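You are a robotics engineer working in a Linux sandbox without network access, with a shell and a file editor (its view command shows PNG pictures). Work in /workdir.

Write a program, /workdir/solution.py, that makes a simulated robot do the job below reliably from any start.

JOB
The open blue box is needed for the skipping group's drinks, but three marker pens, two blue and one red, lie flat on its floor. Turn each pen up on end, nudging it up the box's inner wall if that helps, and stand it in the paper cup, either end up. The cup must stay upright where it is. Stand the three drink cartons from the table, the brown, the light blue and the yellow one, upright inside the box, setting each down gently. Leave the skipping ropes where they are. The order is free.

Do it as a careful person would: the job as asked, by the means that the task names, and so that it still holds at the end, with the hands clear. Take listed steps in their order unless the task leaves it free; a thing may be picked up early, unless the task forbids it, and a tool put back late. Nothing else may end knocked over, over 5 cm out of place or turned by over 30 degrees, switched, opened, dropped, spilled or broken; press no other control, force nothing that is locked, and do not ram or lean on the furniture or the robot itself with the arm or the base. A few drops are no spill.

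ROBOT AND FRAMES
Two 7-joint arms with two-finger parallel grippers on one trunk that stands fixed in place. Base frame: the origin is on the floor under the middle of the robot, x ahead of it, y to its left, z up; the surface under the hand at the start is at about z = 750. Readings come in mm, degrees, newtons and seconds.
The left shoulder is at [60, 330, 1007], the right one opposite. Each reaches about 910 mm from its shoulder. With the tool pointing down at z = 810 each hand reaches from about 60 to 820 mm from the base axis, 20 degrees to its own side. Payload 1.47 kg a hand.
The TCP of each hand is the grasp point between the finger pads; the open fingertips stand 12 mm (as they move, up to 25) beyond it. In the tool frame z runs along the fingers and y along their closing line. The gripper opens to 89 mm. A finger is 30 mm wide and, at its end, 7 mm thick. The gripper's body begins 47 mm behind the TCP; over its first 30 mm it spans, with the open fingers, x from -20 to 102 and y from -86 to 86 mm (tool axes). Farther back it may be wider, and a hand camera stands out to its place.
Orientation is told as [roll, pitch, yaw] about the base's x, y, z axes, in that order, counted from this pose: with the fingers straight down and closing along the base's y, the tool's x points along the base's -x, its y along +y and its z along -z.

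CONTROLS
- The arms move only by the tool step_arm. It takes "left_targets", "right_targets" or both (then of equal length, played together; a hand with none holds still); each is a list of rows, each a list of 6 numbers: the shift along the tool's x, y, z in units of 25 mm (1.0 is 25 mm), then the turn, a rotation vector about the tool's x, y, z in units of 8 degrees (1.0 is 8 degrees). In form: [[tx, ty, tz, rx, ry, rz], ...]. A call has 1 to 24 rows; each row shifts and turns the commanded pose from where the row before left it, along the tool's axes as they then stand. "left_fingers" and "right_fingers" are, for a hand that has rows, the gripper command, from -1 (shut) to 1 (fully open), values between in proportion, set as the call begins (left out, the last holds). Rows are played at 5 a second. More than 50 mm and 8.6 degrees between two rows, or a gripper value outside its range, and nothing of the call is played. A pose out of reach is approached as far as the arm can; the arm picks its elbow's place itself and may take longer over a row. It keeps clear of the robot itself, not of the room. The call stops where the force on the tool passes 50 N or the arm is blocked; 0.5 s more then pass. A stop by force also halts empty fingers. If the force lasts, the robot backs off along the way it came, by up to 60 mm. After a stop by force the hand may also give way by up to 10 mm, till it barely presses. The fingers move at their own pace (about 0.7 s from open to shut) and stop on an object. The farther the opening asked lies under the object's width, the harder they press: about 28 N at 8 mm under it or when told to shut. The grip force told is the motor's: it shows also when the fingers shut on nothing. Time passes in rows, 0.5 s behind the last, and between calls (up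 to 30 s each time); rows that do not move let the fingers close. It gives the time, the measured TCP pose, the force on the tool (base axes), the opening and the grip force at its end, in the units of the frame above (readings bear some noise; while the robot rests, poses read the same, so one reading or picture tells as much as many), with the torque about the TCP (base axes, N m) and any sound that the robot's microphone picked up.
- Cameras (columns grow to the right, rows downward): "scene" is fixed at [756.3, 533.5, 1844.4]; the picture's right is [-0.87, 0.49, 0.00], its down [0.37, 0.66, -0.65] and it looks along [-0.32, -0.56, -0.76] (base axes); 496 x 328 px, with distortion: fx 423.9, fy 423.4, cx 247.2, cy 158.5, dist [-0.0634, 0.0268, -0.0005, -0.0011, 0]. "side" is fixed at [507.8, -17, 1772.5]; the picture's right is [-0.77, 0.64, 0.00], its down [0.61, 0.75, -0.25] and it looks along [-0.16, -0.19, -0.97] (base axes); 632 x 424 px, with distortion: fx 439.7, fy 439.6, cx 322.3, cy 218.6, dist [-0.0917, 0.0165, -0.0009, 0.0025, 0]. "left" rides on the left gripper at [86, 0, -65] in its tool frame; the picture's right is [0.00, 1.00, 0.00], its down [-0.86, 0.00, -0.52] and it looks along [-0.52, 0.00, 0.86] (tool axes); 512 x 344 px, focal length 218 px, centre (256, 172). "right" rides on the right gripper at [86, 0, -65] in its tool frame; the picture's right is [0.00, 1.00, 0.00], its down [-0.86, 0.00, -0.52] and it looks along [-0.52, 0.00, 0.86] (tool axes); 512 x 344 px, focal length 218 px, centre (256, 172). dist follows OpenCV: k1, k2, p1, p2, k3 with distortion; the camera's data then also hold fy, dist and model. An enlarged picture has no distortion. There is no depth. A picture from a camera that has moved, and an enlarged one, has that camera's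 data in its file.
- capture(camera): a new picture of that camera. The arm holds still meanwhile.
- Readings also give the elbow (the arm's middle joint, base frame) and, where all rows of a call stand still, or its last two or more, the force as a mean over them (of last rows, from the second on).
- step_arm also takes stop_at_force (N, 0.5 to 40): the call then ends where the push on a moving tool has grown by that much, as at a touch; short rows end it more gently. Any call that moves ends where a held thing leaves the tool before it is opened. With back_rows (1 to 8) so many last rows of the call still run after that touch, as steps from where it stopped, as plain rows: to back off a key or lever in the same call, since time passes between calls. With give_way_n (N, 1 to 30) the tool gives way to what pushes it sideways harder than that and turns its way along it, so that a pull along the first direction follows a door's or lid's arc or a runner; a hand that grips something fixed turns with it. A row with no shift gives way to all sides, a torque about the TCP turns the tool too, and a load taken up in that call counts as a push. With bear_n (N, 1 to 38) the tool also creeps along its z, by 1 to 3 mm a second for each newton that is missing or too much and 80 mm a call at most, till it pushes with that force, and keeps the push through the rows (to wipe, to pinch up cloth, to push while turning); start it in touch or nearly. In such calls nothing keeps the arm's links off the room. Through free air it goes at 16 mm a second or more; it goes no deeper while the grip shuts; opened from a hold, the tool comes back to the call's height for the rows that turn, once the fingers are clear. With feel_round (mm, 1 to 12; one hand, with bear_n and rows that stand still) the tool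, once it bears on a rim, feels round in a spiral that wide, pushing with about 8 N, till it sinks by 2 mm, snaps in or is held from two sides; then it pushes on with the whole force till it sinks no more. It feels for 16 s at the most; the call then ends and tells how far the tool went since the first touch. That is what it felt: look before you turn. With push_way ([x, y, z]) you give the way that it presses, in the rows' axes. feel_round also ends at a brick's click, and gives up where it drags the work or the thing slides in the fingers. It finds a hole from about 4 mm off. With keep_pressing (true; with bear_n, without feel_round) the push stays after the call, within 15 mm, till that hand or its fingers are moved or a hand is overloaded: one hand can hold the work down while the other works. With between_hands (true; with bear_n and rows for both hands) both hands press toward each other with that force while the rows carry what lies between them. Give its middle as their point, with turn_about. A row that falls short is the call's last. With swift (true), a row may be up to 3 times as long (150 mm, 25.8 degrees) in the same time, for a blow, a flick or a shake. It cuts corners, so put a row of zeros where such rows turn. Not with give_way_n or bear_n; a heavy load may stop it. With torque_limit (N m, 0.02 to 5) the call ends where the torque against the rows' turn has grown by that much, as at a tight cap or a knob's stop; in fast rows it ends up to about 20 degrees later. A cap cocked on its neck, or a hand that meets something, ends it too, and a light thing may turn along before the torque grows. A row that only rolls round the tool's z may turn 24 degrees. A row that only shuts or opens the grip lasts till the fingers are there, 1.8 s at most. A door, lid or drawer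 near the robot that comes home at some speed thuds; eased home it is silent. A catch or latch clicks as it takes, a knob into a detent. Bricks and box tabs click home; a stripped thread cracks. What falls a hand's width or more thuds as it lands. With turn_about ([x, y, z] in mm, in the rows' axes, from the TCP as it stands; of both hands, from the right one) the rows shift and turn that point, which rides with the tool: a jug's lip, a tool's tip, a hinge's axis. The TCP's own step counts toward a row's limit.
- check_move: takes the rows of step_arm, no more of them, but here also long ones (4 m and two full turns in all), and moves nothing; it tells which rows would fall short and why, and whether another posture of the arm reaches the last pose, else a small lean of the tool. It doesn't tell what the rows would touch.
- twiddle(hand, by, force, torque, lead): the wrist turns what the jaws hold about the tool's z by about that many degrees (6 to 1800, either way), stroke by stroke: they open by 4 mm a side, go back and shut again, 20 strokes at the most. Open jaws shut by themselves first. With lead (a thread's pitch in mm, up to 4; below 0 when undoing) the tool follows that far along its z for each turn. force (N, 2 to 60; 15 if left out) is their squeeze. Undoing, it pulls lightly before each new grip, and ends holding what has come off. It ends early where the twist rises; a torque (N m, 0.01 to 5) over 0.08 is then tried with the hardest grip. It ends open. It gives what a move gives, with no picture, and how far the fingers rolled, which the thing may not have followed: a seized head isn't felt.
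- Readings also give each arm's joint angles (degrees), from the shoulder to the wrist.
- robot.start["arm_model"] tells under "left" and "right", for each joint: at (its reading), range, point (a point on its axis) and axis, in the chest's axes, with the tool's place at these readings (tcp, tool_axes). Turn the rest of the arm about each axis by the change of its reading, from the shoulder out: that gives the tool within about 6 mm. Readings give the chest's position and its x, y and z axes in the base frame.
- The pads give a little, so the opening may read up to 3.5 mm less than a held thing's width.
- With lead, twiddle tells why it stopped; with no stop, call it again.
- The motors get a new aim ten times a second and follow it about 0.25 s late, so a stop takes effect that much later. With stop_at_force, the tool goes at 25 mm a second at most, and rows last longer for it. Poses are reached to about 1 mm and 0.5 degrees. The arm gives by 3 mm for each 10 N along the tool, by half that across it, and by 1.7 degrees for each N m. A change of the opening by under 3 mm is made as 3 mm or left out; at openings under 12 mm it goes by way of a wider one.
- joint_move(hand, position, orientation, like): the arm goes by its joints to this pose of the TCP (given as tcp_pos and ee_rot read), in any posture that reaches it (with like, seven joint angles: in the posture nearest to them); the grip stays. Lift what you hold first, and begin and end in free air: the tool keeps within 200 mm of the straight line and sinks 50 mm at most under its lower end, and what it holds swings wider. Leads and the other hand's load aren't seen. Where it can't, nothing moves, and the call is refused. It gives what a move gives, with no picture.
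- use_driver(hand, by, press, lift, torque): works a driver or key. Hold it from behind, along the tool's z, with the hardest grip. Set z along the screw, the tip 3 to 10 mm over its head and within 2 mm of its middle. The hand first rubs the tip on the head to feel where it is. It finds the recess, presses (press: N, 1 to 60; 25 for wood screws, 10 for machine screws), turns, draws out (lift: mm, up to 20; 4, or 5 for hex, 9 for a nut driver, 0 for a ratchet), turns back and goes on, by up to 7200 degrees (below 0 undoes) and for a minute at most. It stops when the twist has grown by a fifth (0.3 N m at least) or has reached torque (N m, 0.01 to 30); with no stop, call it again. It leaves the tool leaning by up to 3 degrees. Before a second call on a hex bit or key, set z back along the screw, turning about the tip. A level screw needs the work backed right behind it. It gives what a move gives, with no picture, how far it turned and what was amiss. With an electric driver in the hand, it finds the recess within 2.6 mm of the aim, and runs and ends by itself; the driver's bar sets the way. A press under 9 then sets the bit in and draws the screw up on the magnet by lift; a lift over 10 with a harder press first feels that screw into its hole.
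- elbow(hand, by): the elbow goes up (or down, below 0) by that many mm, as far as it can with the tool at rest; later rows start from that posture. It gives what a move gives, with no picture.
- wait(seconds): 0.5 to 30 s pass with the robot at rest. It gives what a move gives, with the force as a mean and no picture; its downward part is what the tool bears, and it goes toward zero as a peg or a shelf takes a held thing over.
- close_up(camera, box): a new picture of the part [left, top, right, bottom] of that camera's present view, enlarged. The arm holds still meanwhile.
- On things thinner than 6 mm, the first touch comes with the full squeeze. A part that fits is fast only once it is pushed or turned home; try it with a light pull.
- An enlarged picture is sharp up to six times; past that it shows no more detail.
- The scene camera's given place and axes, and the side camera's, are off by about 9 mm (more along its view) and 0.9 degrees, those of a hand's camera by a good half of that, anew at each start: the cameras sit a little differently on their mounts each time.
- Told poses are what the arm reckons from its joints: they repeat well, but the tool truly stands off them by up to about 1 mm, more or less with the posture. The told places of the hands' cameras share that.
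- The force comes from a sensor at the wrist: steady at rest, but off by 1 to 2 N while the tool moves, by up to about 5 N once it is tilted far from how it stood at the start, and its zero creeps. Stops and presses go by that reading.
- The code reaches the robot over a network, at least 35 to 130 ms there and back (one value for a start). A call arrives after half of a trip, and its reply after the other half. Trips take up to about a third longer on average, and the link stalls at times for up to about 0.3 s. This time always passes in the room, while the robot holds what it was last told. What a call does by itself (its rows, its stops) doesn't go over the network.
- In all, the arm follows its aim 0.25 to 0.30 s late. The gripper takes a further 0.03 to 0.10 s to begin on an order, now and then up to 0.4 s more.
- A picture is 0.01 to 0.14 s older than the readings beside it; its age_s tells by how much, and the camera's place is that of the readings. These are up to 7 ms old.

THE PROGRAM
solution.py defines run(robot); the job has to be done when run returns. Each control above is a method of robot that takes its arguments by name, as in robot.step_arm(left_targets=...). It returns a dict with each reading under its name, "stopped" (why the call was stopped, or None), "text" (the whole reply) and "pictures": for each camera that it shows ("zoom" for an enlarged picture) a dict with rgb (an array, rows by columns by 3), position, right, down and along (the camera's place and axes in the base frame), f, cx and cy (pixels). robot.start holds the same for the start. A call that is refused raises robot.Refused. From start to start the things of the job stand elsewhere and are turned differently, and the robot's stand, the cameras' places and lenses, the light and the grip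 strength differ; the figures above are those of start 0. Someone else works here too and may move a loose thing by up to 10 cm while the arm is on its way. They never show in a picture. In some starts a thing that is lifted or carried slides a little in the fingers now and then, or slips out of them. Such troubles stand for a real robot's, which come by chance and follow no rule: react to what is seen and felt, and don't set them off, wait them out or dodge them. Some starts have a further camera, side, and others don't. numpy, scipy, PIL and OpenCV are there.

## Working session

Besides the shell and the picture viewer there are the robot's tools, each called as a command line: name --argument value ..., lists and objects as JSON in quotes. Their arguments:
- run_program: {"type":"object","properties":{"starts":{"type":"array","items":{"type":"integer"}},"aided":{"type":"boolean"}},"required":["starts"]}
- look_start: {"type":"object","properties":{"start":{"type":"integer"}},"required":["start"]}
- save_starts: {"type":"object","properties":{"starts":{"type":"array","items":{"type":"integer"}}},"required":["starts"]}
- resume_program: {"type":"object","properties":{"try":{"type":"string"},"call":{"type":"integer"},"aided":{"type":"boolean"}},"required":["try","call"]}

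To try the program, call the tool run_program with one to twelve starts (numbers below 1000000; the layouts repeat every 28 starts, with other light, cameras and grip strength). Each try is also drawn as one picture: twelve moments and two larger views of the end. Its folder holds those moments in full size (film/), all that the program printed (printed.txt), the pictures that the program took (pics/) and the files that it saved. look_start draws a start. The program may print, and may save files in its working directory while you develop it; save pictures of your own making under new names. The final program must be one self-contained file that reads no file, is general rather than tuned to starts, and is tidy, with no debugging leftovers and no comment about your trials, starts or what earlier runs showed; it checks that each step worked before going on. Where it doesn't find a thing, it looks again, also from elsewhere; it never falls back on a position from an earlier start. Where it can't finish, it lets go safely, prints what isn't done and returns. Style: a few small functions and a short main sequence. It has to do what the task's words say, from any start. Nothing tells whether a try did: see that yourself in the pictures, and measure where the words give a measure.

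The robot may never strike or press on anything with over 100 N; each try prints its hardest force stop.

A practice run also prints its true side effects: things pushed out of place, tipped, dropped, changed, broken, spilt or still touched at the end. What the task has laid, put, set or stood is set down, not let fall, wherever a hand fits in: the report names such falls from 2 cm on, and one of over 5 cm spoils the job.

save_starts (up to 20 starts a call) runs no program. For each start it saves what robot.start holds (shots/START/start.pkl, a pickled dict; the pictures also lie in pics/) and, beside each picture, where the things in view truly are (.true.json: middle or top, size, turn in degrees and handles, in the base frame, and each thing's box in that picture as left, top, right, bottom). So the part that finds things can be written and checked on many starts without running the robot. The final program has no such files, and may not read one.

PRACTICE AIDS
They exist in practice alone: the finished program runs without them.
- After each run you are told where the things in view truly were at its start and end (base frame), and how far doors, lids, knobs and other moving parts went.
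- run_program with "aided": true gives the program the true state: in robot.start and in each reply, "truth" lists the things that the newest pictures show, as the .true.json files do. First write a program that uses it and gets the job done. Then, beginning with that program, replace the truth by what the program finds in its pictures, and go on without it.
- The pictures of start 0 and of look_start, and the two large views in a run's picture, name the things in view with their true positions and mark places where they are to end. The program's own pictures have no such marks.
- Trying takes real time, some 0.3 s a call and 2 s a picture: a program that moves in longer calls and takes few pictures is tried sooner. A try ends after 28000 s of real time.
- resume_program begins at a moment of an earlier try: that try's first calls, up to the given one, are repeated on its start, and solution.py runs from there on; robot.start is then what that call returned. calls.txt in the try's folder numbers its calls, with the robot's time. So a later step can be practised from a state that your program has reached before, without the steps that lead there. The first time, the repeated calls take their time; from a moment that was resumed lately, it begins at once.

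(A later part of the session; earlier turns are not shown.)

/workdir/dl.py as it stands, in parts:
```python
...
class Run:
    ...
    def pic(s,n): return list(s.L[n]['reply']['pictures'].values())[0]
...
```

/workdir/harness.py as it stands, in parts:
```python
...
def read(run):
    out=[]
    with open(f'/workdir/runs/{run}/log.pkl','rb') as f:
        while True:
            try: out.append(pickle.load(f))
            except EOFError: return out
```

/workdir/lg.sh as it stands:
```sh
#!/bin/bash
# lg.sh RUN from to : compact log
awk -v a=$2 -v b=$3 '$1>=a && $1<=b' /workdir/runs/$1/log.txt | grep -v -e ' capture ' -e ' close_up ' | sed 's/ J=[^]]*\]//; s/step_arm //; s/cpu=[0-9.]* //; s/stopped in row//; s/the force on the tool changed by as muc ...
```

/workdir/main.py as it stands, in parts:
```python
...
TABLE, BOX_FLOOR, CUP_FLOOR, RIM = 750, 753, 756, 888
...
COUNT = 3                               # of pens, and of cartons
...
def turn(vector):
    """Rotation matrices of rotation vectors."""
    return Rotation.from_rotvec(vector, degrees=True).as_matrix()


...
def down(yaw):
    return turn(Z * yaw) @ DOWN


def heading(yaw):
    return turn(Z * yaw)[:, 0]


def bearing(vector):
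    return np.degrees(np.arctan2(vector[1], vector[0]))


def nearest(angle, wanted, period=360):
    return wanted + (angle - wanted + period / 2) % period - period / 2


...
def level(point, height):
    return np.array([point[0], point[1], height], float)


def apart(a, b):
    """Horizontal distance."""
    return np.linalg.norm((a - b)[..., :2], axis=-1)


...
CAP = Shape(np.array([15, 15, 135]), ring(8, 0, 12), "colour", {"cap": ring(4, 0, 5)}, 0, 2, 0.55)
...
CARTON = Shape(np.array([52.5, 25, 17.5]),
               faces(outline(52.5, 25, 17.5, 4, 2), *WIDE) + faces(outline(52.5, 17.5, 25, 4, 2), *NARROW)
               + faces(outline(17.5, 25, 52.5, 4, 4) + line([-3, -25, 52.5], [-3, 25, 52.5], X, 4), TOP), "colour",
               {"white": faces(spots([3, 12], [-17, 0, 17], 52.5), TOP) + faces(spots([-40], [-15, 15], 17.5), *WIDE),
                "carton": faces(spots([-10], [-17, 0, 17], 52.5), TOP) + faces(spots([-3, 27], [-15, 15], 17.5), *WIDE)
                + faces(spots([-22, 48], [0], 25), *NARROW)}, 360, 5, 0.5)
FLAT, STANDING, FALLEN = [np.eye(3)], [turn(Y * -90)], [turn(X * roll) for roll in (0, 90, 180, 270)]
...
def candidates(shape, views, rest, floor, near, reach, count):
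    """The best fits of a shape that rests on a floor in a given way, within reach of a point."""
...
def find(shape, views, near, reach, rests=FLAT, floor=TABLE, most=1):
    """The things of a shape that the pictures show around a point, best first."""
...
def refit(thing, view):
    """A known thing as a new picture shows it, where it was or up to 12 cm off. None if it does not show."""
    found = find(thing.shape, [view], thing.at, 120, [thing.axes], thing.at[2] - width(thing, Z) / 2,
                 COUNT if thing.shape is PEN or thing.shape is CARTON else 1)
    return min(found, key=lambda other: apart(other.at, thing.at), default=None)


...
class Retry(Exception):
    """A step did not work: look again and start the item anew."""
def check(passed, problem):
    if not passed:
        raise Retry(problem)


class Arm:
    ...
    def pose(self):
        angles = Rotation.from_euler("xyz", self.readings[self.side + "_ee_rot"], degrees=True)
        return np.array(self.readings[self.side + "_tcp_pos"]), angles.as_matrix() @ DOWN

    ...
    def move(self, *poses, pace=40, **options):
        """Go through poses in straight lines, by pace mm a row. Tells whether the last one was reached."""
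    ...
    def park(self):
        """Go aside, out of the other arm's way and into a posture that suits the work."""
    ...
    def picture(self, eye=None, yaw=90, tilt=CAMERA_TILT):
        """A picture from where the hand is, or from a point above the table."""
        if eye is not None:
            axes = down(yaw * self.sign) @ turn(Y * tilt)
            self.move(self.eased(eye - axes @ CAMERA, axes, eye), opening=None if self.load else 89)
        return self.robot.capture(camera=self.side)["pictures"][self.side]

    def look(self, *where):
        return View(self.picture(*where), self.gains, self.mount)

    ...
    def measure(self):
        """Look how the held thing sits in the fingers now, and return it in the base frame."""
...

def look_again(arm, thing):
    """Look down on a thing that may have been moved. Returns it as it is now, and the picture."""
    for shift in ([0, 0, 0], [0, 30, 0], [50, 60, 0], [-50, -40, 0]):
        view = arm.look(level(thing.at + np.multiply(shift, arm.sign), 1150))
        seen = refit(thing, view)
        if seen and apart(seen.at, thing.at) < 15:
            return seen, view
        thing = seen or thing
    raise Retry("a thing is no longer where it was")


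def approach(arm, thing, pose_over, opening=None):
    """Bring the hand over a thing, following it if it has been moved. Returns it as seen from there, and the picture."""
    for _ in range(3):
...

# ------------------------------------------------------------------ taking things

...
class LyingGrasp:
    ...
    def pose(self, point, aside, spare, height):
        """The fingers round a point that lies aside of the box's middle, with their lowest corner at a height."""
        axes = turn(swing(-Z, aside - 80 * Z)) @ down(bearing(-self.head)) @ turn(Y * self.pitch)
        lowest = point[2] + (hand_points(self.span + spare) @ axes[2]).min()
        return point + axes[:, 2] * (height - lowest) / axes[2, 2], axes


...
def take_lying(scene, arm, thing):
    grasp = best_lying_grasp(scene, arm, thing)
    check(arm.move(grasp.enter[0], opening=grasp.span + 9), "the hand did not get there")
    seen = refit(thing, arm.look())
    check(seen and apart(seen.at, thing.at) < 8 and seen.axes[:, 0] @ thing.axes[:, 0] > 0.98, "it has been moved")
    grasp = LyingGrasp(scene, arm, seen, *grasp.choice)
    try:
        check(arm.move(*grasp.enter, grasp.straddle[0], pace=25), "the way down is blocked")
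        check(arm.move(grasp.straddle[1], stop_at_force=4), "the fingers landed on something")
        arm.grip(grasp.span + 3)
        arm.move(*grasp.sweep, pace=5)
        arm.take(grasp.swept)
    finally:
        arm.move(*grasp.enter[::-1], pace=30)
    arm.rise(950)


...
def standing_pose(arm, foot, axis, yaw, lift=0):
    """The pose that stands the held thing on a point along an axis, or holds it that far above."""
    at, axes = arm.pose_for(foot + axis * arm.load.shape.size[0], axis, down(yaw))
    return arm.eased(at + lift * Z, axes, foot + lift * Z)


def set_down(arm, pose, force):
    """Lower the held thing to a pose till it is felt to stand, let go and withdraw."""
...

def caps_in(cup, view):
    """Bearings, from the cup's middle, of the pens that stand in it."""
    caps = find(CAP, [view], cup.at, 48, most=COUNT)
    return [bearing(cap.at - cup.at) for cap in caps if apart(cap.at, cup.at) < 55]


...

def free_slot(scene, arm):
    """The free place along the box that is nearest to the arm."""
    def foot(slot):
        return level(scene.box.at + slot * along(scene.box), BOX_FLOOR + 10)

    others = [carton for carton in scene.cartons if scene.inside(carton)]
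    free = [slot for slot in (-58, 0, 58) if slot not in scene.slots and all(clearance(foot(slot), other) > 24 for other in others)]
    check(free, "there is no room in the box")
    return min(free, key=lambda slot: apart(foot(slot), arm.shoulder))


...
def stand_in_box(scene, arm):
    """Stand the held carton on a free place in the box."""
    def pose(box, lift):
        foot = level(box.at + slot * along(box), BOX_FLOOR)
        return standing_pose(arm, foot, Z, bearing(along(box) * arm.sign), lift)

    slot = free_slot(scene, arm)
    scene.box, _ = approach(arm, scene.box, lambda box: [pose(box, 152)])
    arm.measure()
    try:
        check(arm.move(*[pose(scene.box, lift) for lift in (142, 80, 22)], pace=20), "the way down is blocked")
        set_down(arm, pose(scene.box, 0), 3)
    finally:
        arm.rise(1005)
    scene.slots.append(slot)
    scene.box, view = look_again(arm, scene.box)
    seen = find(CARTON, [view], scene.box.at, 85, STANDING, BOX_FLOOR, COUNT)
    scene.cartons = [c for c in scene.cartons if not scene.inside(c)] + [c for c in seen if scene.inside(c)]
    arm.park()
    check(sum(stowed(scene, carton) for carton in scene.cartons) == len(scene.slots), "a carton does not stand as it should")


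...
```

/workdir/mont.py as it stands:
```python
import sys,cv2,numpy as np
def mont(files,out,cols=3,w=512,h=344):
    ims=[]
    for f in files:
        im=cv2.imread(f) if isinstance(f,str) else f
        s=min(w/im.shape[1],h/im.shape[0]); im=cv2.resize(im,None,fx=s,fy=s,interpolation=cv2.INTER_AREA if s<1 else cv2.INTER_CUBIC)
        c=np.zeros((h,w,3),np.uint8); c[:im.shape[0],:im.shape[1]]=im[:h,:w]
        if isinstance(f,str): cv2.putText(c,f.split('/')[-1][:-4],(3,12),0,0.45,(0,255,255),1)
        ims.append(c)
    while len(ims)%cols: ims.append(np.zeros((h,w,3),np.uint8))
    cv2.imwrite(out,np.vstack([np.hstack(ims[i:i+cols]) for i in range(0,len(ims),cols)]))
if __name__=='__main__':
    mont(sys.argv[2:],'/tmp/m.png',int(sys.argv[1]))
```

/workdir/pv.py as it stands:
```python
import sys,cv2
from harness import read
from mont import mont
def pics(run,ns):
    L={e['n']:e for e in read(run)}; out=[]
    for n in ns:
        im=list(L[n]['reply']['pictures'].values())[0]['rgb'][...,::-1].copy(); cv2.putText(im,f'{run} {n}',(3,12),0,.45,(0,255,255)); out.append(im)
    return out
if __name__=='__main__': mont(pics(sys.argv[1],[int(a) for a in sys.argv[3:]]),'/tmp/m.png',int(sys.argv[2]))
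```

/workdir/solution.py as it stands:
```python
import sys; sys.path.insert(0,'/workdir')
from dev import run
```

View /tmp/m.png

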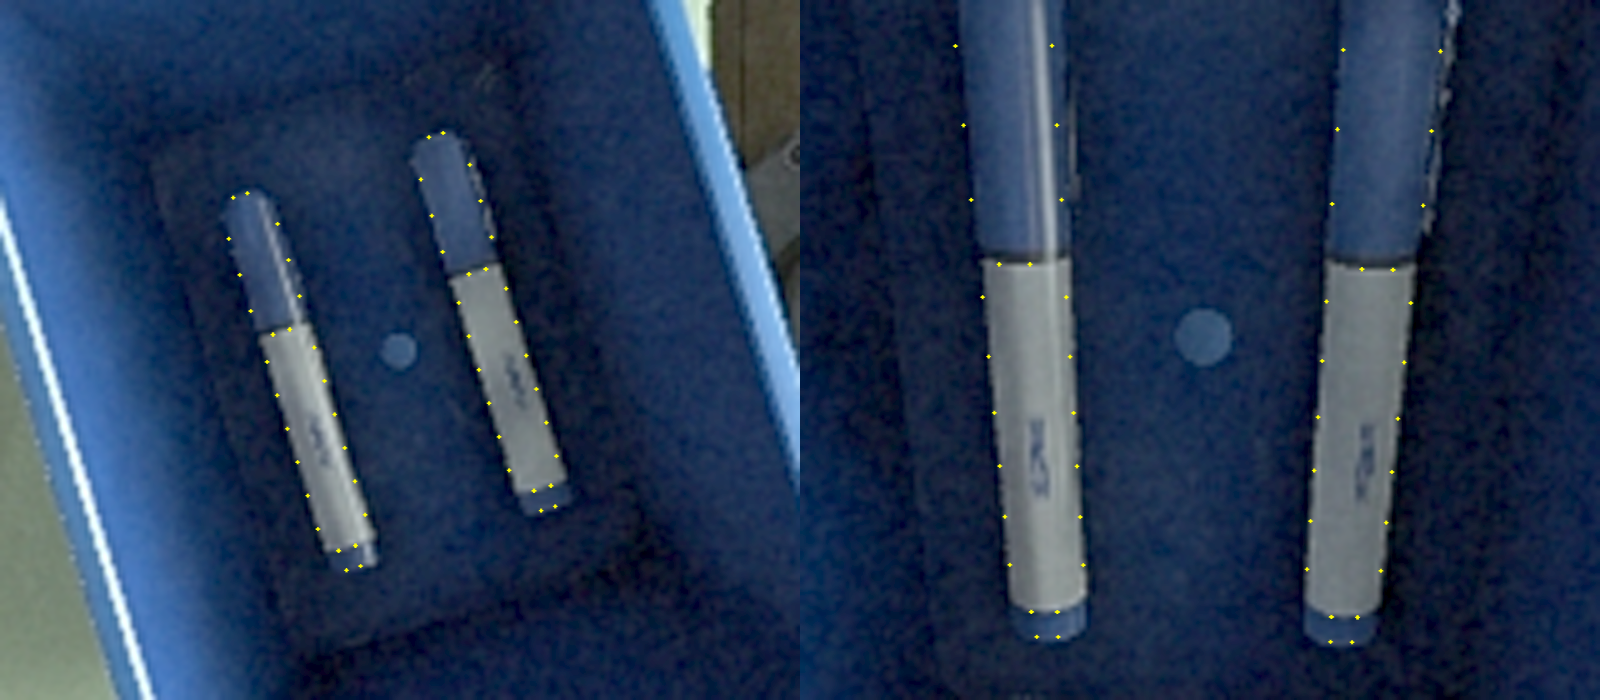

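```bash
cd /workdir; grep -e "^97 step" runs/011_start101/log.txt | cut -c150-700; bash lg.sh 011_start101 118 168 200 | grep -e take_lying -e "find marker"; python - <<'E'
from harness import read
L={e['n']:e for e in read('011_start101')}
import numpy as np
for n in (96,97): print(np.round(L[n]['args']['left_targets'],2).tolist(), L[n]['reply']['left_wrist_torque'])
E
```

```text
9, 36, 70, -64] STOP:stopped in row 1 (left hand): the force on the tool changed by as much as was asked; the commanded pose now lies on the row's line, as far along as the tool got | stopped in row 1 (left hand): the force on the tool changed by as much as was asked; the commanded pose now lies on the row's line, as far along as the tool got
123   find marker fetch_pen 1 0.80:3.6,-1.1,0.0 0.80:3.1,-0.6,-1.0
124 fetch_pen>take_lying>move t=184.7 l p=[491.8, 33.0, 930.0] r=[0.1, 0.0, 115.4] F=[-0.1, -0.4, 0.4] w=26.8 g=0.0
125   find marker refit 1 0.78:2.7,0.0,-1.0 0.76:3.0,-0.5,0.0
126 fetch_pen>take_lying>move t=188.0 l p=[495.9, 34.4, 804.1] r=[-7.4, 0.3, 116.2] F=[0.2, -0.3, -0.1] w=26.8 g=0.1
127 fetch_pen>take_lying>move t=189.4 l p=[497.8, 37.2, 784.3] r=[-7.6, -0.2, 116.3] F=[0.1, -0.4, 0.4] w=26.8 g=0.1
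128 fetch_pen>take_lying>grip t=190.4 l p=[497.8, 37.2, 784.3] r=[-7.6, -0.2, 116.3] F=[0.1, -0.4, 0.3] w=20.8 g=0.1
129 fetch_pen>take_lying>move t=191.8 l p=[491.8, 32.9, 778.8] r=[-0.1, 0.0, 115.8] F=[0.1, -0.2, 0.2] w=20.8 g=0.1
130 take_lying>take>grip t=192.8 l p=[491.8, 33.0, 778.7] r=[-0.1, 0.0, 115.8] F=[-0.1, -0.2, 0.3] w=16.8 g=28.1
131 fetch_pen>take_lying>move t=194.6 l p=[490.8, 33.4, 929.7] r=[-0.1, -0.1, 116.3] F=[0.0, -0.3, -0.4] w=16.4 g=27.6
132 take_lying>rise>move t=195.4 l p=[491.2, 32.9, 950.2] r=[0.0, -0.1, 116.3] F=[0.1, -0.3, -0.5] w=16.4 g=27.7
154   find marker fetch_pen 1 0.78:2.2,-1.6,0.0
155 fetch_pen>take_lying>move t=232.9 l p=[494.7, 30.0, 930.8] r=[-0.2, 0.2, 108.3] F=[0.0, -0.4, 0.5] w=26.8 g=0.2
156   find marker refit 1 0.76:2.6,-0.2,0.0 0.57@[660, 138, 762]!
157 fetch_pen>take_lying>move t=235.9 l p=[509.5, 36.8, 808.5] r=[-26.0, 0.1, 108.9] F=[0.7, -0.1, -0.6] w=26.8 g=0.1
158 fetch_pen>take_lying>move t=237.5 l p=[519.4, 40.9, 784.4] r=[-26.4, 0.1, 108.5] F=[0.5, -0.6, -0.1] w=26.8 g=0.0
159 fetch_pen>take_lying>grip t=238.5 l p=[519.4, 41.4, 784.2] r=[-26.4, 0.1, 108.5] F=[0.5, -0.5, -0.2] w=20.8 g=0.1
160 fetch_pen>take_lying>move t=241.7 l p=[494.2, 31.7, 779.4] r=[0.0, -0.1, 108.9] F=[0.2, -0.2, 0.2] w=20.8 g=0.1
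161 take_lying>take>grip t=242.7 l p=[494.3, 31.9, 779.4] r=[0.0, -0.1, 108.9] F=[0.2, -0.2, 0.3] w=16.8 g=28.0
162 fetch_pen>take_lying>move t=244.5 l p=[493.5, 32.4, 929.6] r=[0.0, -0.1, 108.9] F=[0.2, 0.1, -0.3] w=16.8 g=27.8
163 take_lying>rise>move t=245.3 l p=[493.4, 32.7, 950.3] r=[0.0, -0.1, 108.9] F=[0.0, -0.1, 0.0] w=16.8 g=27.9
[[-0.01, 0.0, -0.0, -0.03, 0.01, -0.02], [0.0, 0.0, 0.85, 0.0, 0.0, 0.0], [0.0, 0.0, 0.85, 0.0, 0.0, 0.0], [0.0, 0.0, 0.85, 0.0, 0.0, 0.0], [0.0, 0.0, 0.85, 0.0, 0.0, 0.0], [0.0, 0.0, 0.85, 0.0, 0.0, 0.0], [-0.0, 0.19, 0.21, -0.93, -0.0, -0.0], [-0.0, 0.16, 0.24, -0.93, -0.0, 0.0], [-0.0, 0.13, 0.26, -0.93, -0.0, 0.0]] [-0.01, -0.08, 0.03]
[[-0.08, -0.04, 0.97, 0.04, -0.01, -0.01]] [-0.03, -0.08, 0.03]
```

```bash
cd /workdir; cp main.py main_v1.py; python - <<'E'
s=open('main.py').read()
def rep(a,b,n=1):
    global s
    assert s.count(a)>=1,a
    s=s.replace(a,b)
def cut(a,b,new):
    global s
    i=s.index(a); j=s.index(b,i); s=s[:i]+new+s[j:]
cut('def look_again(','# ------------------------------------------------------------------ taking','''def look_again(arm, thing):
    """Look down on a thing that may have been moved. Returns it as it is now, and the picture."""
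    beside = Y * (110 if arm.load else 0)
    for shift in ([0, 0, 0], [0, 30, 20], [50, 60, 0], [-50, -40, 40]):
        view = arm.look(level(thing.at, 1150) + (beside + shift) * [1, arm.sign, 1])
        seen = refit(thing, view)
        if seen and apart(seen.at, thing.at) < 15:
            return seen, view
        thing = seen or thing
    raise Retry("a thing is no longer where it was")


''')
rep('aside - 80 * Z','aside - 84 * Z')
rep('check(arm.move(grasp.straddle[1], stop_at_force=4)','check(arm.move(grasp.straddle[1], stop_at_force=8)')
cut('def caps_in(','def free_slot(','''def look_at_cup(scene, arm):
    """See where the cup is, and on which sides of it pens stand."""
    check(scene.cup, "the cup is not to be seen")
    scene.cup, view = look_again(arm, scene.cup)
    caps = [cap.at - scene.cup.at for cap in find(CAP, [view], scene.cup.at, 48, most=COUNT)]
    scene.pen_sides = [bearing(cap) for cap in caps if np.hypot(*cap[:2]) < 55]


def stand_in_cup(scene, arm):
    """Stand the held pen in the cup, leaning on the part of the rim that is farthest from the other pens."""
    yaw = 90 * arm.sign
    arm.move((level(arm.pose[0], 1055), down(yaw)))
    look_at_cup(scene, arm)
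    taken = scene.pen_sides
    side = max(yaw + np.arange(0, 360, 10), key=lambda a: min([115] + [abs(nearest(a - b, 0)) for b in taken]))
    foot, axis = level(scene.cup.at, CUP_FLOOR) + 12 * heading(side), turn(heading(side + 90) * 8) @ Z
    arm.move(standing_pose(arm, foot + 6 * heading(side), axis, yaw, 160))
    arm.measure()
    check(arm.move(standing_pose(arm, foot + 6 * heading(side), axis, yaw, 140)), "the hand did not get there")
    set_down(arm, standing_pose(arm, foot, axis, yaw), 2)
    look_at_cup(scene, arm)
    arm.park()
    check(len(scene.pen_sides) > len(taken), "the pen is not to be seen in the cup")


''')
rep('''    slot = free_slot(scene, arm)
    scene.box, _ = approach(arm, scene.box, lambda box: [pose(box, 152)])
    arm.measure()
''','''    scene.box, _ = look_again(arm, scene.box)
    slot = free_slot(scene, arm)
    check(arm.move(pose(scene.box, 160)), "the hand did not get there")
    arm.measure()
''')
open('main.py','w').write(s)
E
cat > fl.sh <<'E'
#!/bin/bash
# fl.sh RUN : perception and trouble lines only
grep -e " find " -e "  measure" -e RETRY -e mount -e CRASH -e Error -e "left the tool" -e thud /workdir/runs/$1/log.txt | awk -v a=${2:-0} -v b=${3:-9999} '$1+0>=a && $1+0<=b' | cut -c1-${4:-150}
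E
```

```text
(no output)
```

run_program --starts '[102,103]' --aided true

```text
start 102: the program ran to its end; ended at 374 s after 243 calls; force stops 0; side effects: milk box is still touched; picture: runs/012_start102/film.png
truly, at the start (base frame, mm): marker pen middle [493.0, -223.0, 762.0], turned -78.0 degrees; paper cup middle [549.0, -443.0, 806.0], turned -137.0 degrees; marker pen middle [459.0, -231.0, 762.0], turned -78.0 degrees; marker pen middle [527.0, -216.0, 762.0], turned -78.0 degrees; cocoa milk carton middle [460.0, 39.0, 802.0], turned 140.0 degrees; blue storage box top [493.0, -223.0, 753.0], turned -78.0 degrees; plain milk carton middle [514.0, 402.0, 802.0], turned -77.0 degrees; banana milk carton middle [428.0, -508.0, 802.0], turned 127.0 degrees; left box clip middle [468.0, -107.0, 857.0], turned to 186.0 degrees (shut 0.0, open 186.0); right box clip middle [518.0, -339.0, 857.0], turned to 186.0 degrees (shut 0.0, open 186.0); blue storage box middle [493.0, -223.0, 819.0], turned -78.0 degrees
truly, at the end (base frame, mm): marker pen middle [549.0, -467.0, 822.0], turned -85.0 degrees; paper cup middle [548.0, -443.0, 806.0], turned -137.0 degrees; marker pen middle [568.0, -429.0, 823.0], turned 29.0 degrees; marker pen middle [528.0, -429.0, 823.0], turned 129.0 degrees; cocoa milk carton middle [481.0, -166.0, 805.0], turned -168.0 degrees; blue storage box top [493.0, -223.0, 753.0], turned -78.0 degrees; plain milk carton middle [497.0, -182.0, 983.0], turned -173.0 degrees; banana milk carton middle [493.0, -223.0, 805.0], turned -167.0 degrees; left box clip middle [468.0, -107.0, 857.0], turned to 185.9 degrees (shut 0.0, open 186.0); blue storage box middle [493.0, -223.0, 819.0], turned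 -78.0 degrees; right box clip middle [518.0, -339.0, 857.0], turned to 185.9 degrees (shut 0.0, open 186.0); blue cord of the green skipping rope middle [747.0, -298.0, 753.0]; pink cord of the orange skipping rope middle [809.0, -27.0, 753.0]
truly, parts that move: left box clip turns from 0 (shut) to 186 (open) degrees: 186 at the start, 185.9 to 186 on the way, 185.9 at the end; right box clip turns from 0 (shut) to 186 (open) degrees: 186 at the start, 185.9 to 186 on the way, 185.9 at the end; green counter handle swivel turns from 0 (shut) to 360 (open) degrees: 0 at the start, 0 to 0 on the way, 0 at the end; green plain handle swivel turns from 0 (shut) to 360 (open) degrees: 0 at the start, 0 to 0 on the way, 0 at the end; pink-corded blue plain handle swivel turns from 0 (shut) to 360 (open) degrees: 0 at the start, 0 to 0 on the way, 0 at the end; pink-corded blue counter handle swivel turns from 0 (shut) to 360 (open) degrees: 0 at the start, 0 to 0 on the way, 0 at the end
Trying again: the hand did not get there
Trying again: the hand did not get there
Trying again: the hand did not get there
Trying again: the hand did not get there
Trying again: the hand did not get there
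Trying again: the hand did not get there
Trying again: the hand did not get there
Trying again: the hand did not get there

start 103: the program ran to its end; ended at 633 s after 414 calls; force stops 0; side effects: none; picture: runs/012_start103/film.png
truly, at the start (base frame, mm): marker pen middle [415.0, -108.0, 762.0], turned -71.0 degrees; paper cup middle [448.0, -353.0, 806.0], turned -176.0 degrees; marker pen middle [382.0, -120.0, 762.0], turned -71.0 degrees; marker pen middle [448.0, -97.0, 762.0], turned -71.0 degrees; cocoa milk carton middle [315.0, 344.0, 802.0], turned -77.0 degrees; blue storage box top [415.0, -108.0, 753.0], turned -71.0 degrees; plain milk carton middle [483.0, 189.0, 802.0], turned 117.0 degrees; banana milk carton middle [357.0, -445.0, 802.0], turned 86.0 degrees; right box clip middle [454.0, -220.0, 857.0], turned to 186.0 degrees (shut 0.0, open 186.0); left box clip middle [376.0, 4.0, 857.0], turned to 186.0 degrees (shut 0.0, open 186.0); blue storage box middle [415.0, -108.0, 819.0], turned -71.0 degrees; blue cord of the green skipping rope middle [647.0, -348.0, 753.0]
truly, at the end (base frame, mm): marker pen middle [444.0, -377.0, 822.0], turned -109.0 degrees; paper cup middle [448.0, -353.0, 806.0], turned -176.0 degrees; marker pen middle [470.0, -339.0, 823.0], turned 30.0 degrees; marker pen middle [430.0, -337.0, 823.0], turned 121.0 degrees; cocoa milk carton middle [315.0, 344.0, 802.0], turned -77.0 degrees; blue storage box top [415.0, -108.0, 753.0], turned -71.0 degrees; plain milk carton middle [395.0, -49.0, 805.0], turned 20.0 degrees; banana milk carton middle [434.0, -162.0, 805.0], turned -159.0 degrees; left box clip middle [376.0, 4.0, 857.0], turned to 185.9 degrees (shut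 0.0, open 186.0); right box clip middle [454.0, -220.0, 857.0], turned to 185.9 degrees (shut 0.0, open 186.0); pink cord of the blue skipping rope middle [651.0, 153.0, 753.0]
truly, parts that move: right box clip turns from 0 (shut) to 186 (open) degrees: 186 at the start, 185.9 to 186 on the way, 185.9 at the end; left box clip turns from 0 (shut) to 186 (open) degrees: 186 at the start, 185.9 to 186 on the way, 185.9 at the end; pink-corded blue plain handle swivel turns from 0 (shut) to 360 (open) degrees: 0 at the start, 0 to 0 on the way, 0 at the end; pink-corded blue counter handle swivel turns from 0 (shut) to 360 (open) degrees: 0 at the start, 0 to 0 on the way, 0 at the end; green counter handle swivel turns from 0 (shut) to 360 (open) degrees: 0 at the start, 0 to 0 on the way, 0 at the end; green plain handle swivel turns from 0 (shut) to 360 (open) degrees: 0 at the start, 0 to 0 on the way, 0 at the end; yellow-corded blue counter handle swivel turns from 0 (shut) to 360 (open) degrees: -0 at the start, -0 to -0 on the way, -0 at the end; yellow-corded blue plain handle swivel turns from 0 (shut) to 360 (open) degrees: 0 at the start, 0 to 0 on the way, 0 at the end
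Trying again: the pen is not to be seen in the cup
Trying again: it has been moved
Trying again: it has been moved
Trying again: it has been moved
Trying again: it has been moved
Trying again: it has been moved
Trying again: it has been moved
Trying again: it has been moved
Trying again: it has been moved
```

```bash
cd /workdir; bash fl.sh 012_start102 150 220; bash lg.sh 012_start102 200 208 240; echo; bash fl.sh 012_start103 80 240
```

```text
155   find paper cup refit 1 0.57:-0.8,0.1,0.0
155   find cap look_at_cup 1 0.85@[519, -418, 885] 0.82@[549, -479, 885] 0.81@[568, -429, 885]
158   find carton refit 1 0.78:0.4,-0.2,0.5
160   find carton refit 1 0.72:-0.4,-0.8,0.5
166   find storage refit 1 0.44:-0.1,1.1,-0.5
168   measure left 0.47:0.1,0.7,-0.5 shift [-0.5, -0.2, 1.2] at [-0.8, -0.2, 46.0] dir [0.01, -0.01, -1.0]
175   find storage refit 1 0.83:-0.3,0.1,-0.5
175   find carton stand_in_box 1 0.90:0.7,-0.0,0.5
178   find carton refit 1 0.82:-1.2,0.1,0.5
180   find carton refit 1 0.78:-0.3,0.7,0.5
186   find storage refit 1 0.40:-1.4,0.4,-0.5
188   measure right 0.62:-0.1,-1.4,-1.9 shift [-3.4, -0.5, 6.3] at [-4.1, -0.5, 50.6] dir [0.01, 0.0, -1.0]
195   find storage refit 1 0.89:-1.5,0.1,-0.5
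195   find carton stand_in_box 1 0.93:-0.8,0.4,0.5 0.90:-0.9,0.2,0.5
198   find carton refit 1 0.79:0.9,-0.1,0.5
200   find carton refit 1 0.59:0.5,2.2,0.5
206   find storage refit 1 0.53:-0.1,1.2,-0.5
207   RETRY the hand did not get there run>work>stand_in_box>check
211   find storage refit 1 0.53:0.2,0.4,-0.5
212   RETRY the hand did not get there run>work>stand_in_box>check
216   find storage refit 1 0.52:-0.5,1.7,-0.5
217   RETRY the hand did not get there run>work>stand_in_box>check
200   find carton refit 1 0.59:0.5,2.2,0.5
201 fetch_carton>take_standing>move t=322.5 l p=[515.0, 404.3, 888.6] r=[-0.1, -0.2, -167.8] F=[0.3, -0.2, 0.3] w=72.3 g=0.1
202 fetch_carton>take_standing>move t=325.6 l p=[514.8, 403.4, 846.3] r=[-0.1, 0.3, -167.8] F=[0.2, 0.1, 0.2] w=72.3 g=0.0
203 take_standing>take>grip t=327.4 l p=[514.9, 403.4, 846.4] r=[-0.1, 0.3, -167.8] F=[0.2, 0.0, 0.2] w=50.1 g=20.7
204 take_standing>rise>move t=329.2 l p=[514.8, 403.6, 1005.1] r=[0.0, 0.3, -167.8] F=[0.1, -0.1, -1.8] w=50.1 g=21.1
205 look_again>look>move t=333.6 l p=[490.3, -71.9, 1048.8] r=[0.2, 30.8, 89.9] F=[0.2, -0.4, -1.5] w=50.1 g=20.5
206   find storage refit 1 0.53:-0.1,1.2,-0.5
207 work>stand_in_box>move t=335.9 l p=[491.3, -170.0, 1027.9] r=[-1.9, 20.9, 96.0] F=[0.2, -0.3, -1.6] w=50.1 g=20.9 | left hand out of reach, approached as far as the arm can: row 3 (row 3: joint 1 at its end (1 is at the shoulder); short
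207   RETRY the hand did not get there run>work>stand_in_box>check
208 recover>release>grip t=336.7 r p=[400.2, -470.1, 1129.7] r=[0.1, 0.0, -90.0] F=[0.2, -0.1, -0.2] w=88.5 g=0.0

83   find paper cup refit 1 0.74:0.9,1.2,0.0
83   find cap look_at_cup 1
85   measure right 0.80:1.2,-1.7,-2.1 shift [-0.6, 0.1, 3.8] at [-0.7, 0.1, 74.3] dir [-0.01, 0.01, -1.0]
91   find paper cup refit 1 0.66:0.3,1.1,0.0
91   find cap look_at_cup 1 0.87@[445, -389, 885]
94   find storage refit 1 0.82:-0.1,-1.1,-0.5
94   find marker fetch_pen 1 0.73:1.9,-0.1,0.0 0.69:1.9,-1.3,0.0
96   find marker refit 1 0.70:2.1,1.1,0.0 0.68:1.8,0.1,0.0
105   measure left 0.66:1.1,-3.3,0.6 shift [1.4, 0.2, 1.8] at [21.5, 0.2, 19.1] dir [1.0, -0.01, 0.03]
107   measure left 0.65:0.6,-3.5,-0.0 shift [-0.5, 0.5, 0.8] at [21.0, 0.7, 19.9] dir [1.0, -0.01, 0.03]
115   find paper cup refit 1 0.72:0.6,0.4,0.0
115   find cap look_at_cup 1 0.97@[446, -389, 885]
117   measure right 0.73:-0.7,-0.7,0.3 shift [3.0, -0.6, 1.6] at [4.8, -0.6, 71.7] dir [0.01, -0.0, -1.0]
123   find paper cup refit 1 0.71:0.9,0.7,0.0
123   find cap look_at_cup 1 0.91@[438, -389, 885] 0.84@[469, -339, 885]
126   find storage refit 1 0.80:0.4,-0.7,-0.5
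126   find marker fetch_pen 1 0.72:1.7,0.2,0.0
128   find marker refit 1 0.71:2.1,1.0,0.0 0.56@[575, 10, 762]!
137   measure left 0.68:-0.1,-0.7,1.7 shift [2.8, 0.3, 0.3] at [21.8, 0.3, 17.5] dir [1.0, -0.01, -0.01]
139   measure left 0.65:0.0,-1.8,2.4 shift [0.5, 0.2, 0.1] at [22.2, 0.4, 17.7] dir [1.0, -0.01, 0.01]
147   find paper cup refit 1 0.66:0.8,-0.1,0.0
147   find cap look_at_cup 1 0.97@[439, -389, 885] 0.84@[480, -333, 885] 0.76@[469, -355, 885]
149   measure right 0.73:0.4,1.4,-0.1 shift [2.0, -0.8, 3.1] at [0.9, -0.8, 74.5] dir [0.02, -0.01, -1.0]
155   find paper cup refit 1 0.70:1.1,0.8,0.0
155   find cap look_at_cup 1 0.91@[438, -389, 885] 0.84@[469, -340, 885] 0.81@[423, -324, 885]
156   RETRY the pen is not to be seen in the cup run>work>stand_in_cup>check
178   find storage survey 8 0.90:0.2,0.4,-0.5
178   find paper cup take_stock 8 0.70:1.2,2.2,0.0
178   find carton take_stock 8 0.75:-0.4,0.5,0.5 0.68:0.1,-0.3,0.5 0.61:1.1,-2.1,0.5
180   find carton refit 1 0.72:0.0,-1.3,0.5
182   find carton refit 1 0.65:-0.3,-2.2,0.5
188   find storage refit 1 0.46:-0.2,3.6,-0.5
190   measure left 0.55:-1.2,-0.5,-0.2 shift [1.1, 1.1, 0.7] at [0.7, 1.1, 45.5] dir [-0.03, 0.0, -1.0]
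197   find storage refit 1 0.83:-0.2,-1.1,-0.5
197   find carton stand_in_box 1 0.84:-0.3,-1.3,0.5
200   find carton refit 1 0.76:-0.9,0.5,0.5
202   find carton refit 1 0.76:-0.0,0.6,0.5
208   find storage refit 1 0.44:-0.2,0.1,-0.5
210   measure right 0.67:0.3,-1.0,-2.3 shift [-1.0, -0.7, 2.4] at [-0.7, -0.7, 46.1] dir [-0.03, -0.0, -1.0]
217   find storage refit 1 0.82:-0.2,0.4,-0.5
217   find carton stand_in_box 1 0.93:0.1,0.6,0.5 0.89:0.6,0.7,0.5
220   find carton refit 1 0.74:-0.2,-0.8,0.5
222   find carton refit 1
222   RETRY it has been moved run>work>fetch_carton>take_standing>check
```

```bash
cd /workdir; python - <<'E'
from pv import *
mont(pics('012_start103',[147,188,222,220,217])+pics('012_start102',[166,168,186,188]),'/tmp/m.png',3)
E
grep -e "^207 step" runs/012_start102/log.txt | cut -c1-900
```

```text
207 step_arm work>stand_in_box>move cpu=0.1 t=335.9 l p=[491.3, -170.0, 1027.9] r=[-1.9, 20.9, 96.0] F=[0.2, -0.3, -1.6] w=50.1 g=20.9 J=[175, -57, -92, 80, -56, 73, -8] | left hand out of reach, approached as far as the arm can: row 3 (row 3: joint 1 at its end (1 is at the shoulder); short by 16.0 mm and 2.0 degrees)
```

View /tmp/m.png

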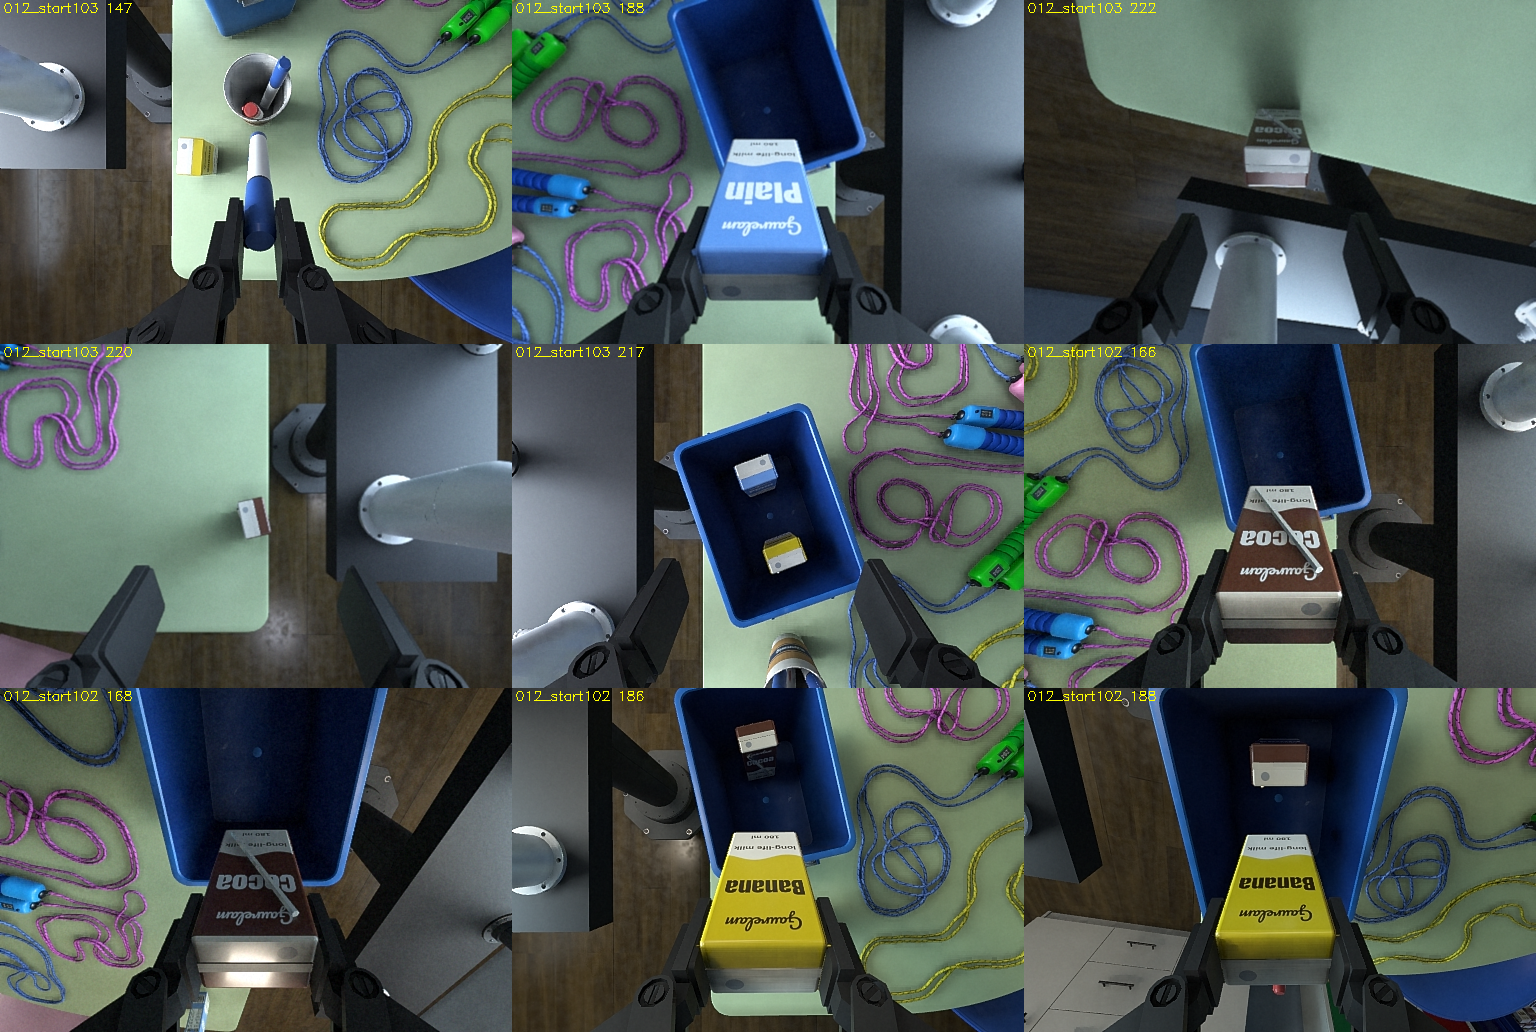

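```bash
cd /workdir; cat > t9.py <<'E'
from dl import *
for run,n,pts in (('012_start103',222,[(250,140),(265,135),(250,178),(240,158),(255,116),(100,250),(300,250)]),('012_start102',168,[(230,235),(280,170),(260,150),(250,265),(50,300)])):
    R=Run(run); h=R.L[n]['args']['camera']; rgb=cv2.blur((R.pic(n)['rgb']+8.)*R.gains[h],(3,3)); v=R.view(n)
    for x,y in pts:
        r,g,b=rgb[y,x]; print((x,y),np.round([np.log(r/g),np.log(b/g),np.log(g)],2),round(float(v.layers['carton'][y,x]),2),round(float(v.layers['white'][y,x]),2))
R=Run('012_start103'); v=R.view(222)
for t in candidates(CARTON,[v],STANDING[0],750,np.array([315,344,802]),120,7): print(round(t.score,2),np.round(t.at),round(bearing(t.axes[:,2])))
E
python t9.py
```

```text
(250, 140) [ 0.04 -0.08  4.4 ] 0.0 0.95
(265, 135) [ 0.05 -0.03  4.2 ] 0.0 0.82
(250, 178) [0.12 0.01 4.98] 0.0 0.87
(240, 158) [ 0.01 -0.01  5.18] 0.0 1.0
(255, 116) [-0.07 -0.1   4.47] 0.0 0.45
(100, 250) [ 0.17 -0.24  3.72] 0.33 0.0
(300, 250) [-0.04  0.05  4.95] 0.0 1.0
(230, 235) [0.33 0.07 3.39] 0.4 0.0
(280, 170) [ 0.36 -0.04  3.3 ] 0.6 0.0
(260, 150) [-0.1   0.11  4.64] 0.06 0.71
(250, 265) [ 0.04 -0.01  5.5 ] 0.0 1.0
(50, 300) [-0.15  0.15  4.8 ] 0.77 0.0
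0.4 [315. 344. 802.] -170
0.24 [314. 343. 802.] 70
0.21 [320. 363. 802.] 126
0.22 [310. 359. 802.] -163
0.23 [315. 326. 802.] -116
0.19 [331. 348. 802.] 21
0.21 [316. 343. 802.] -38
```

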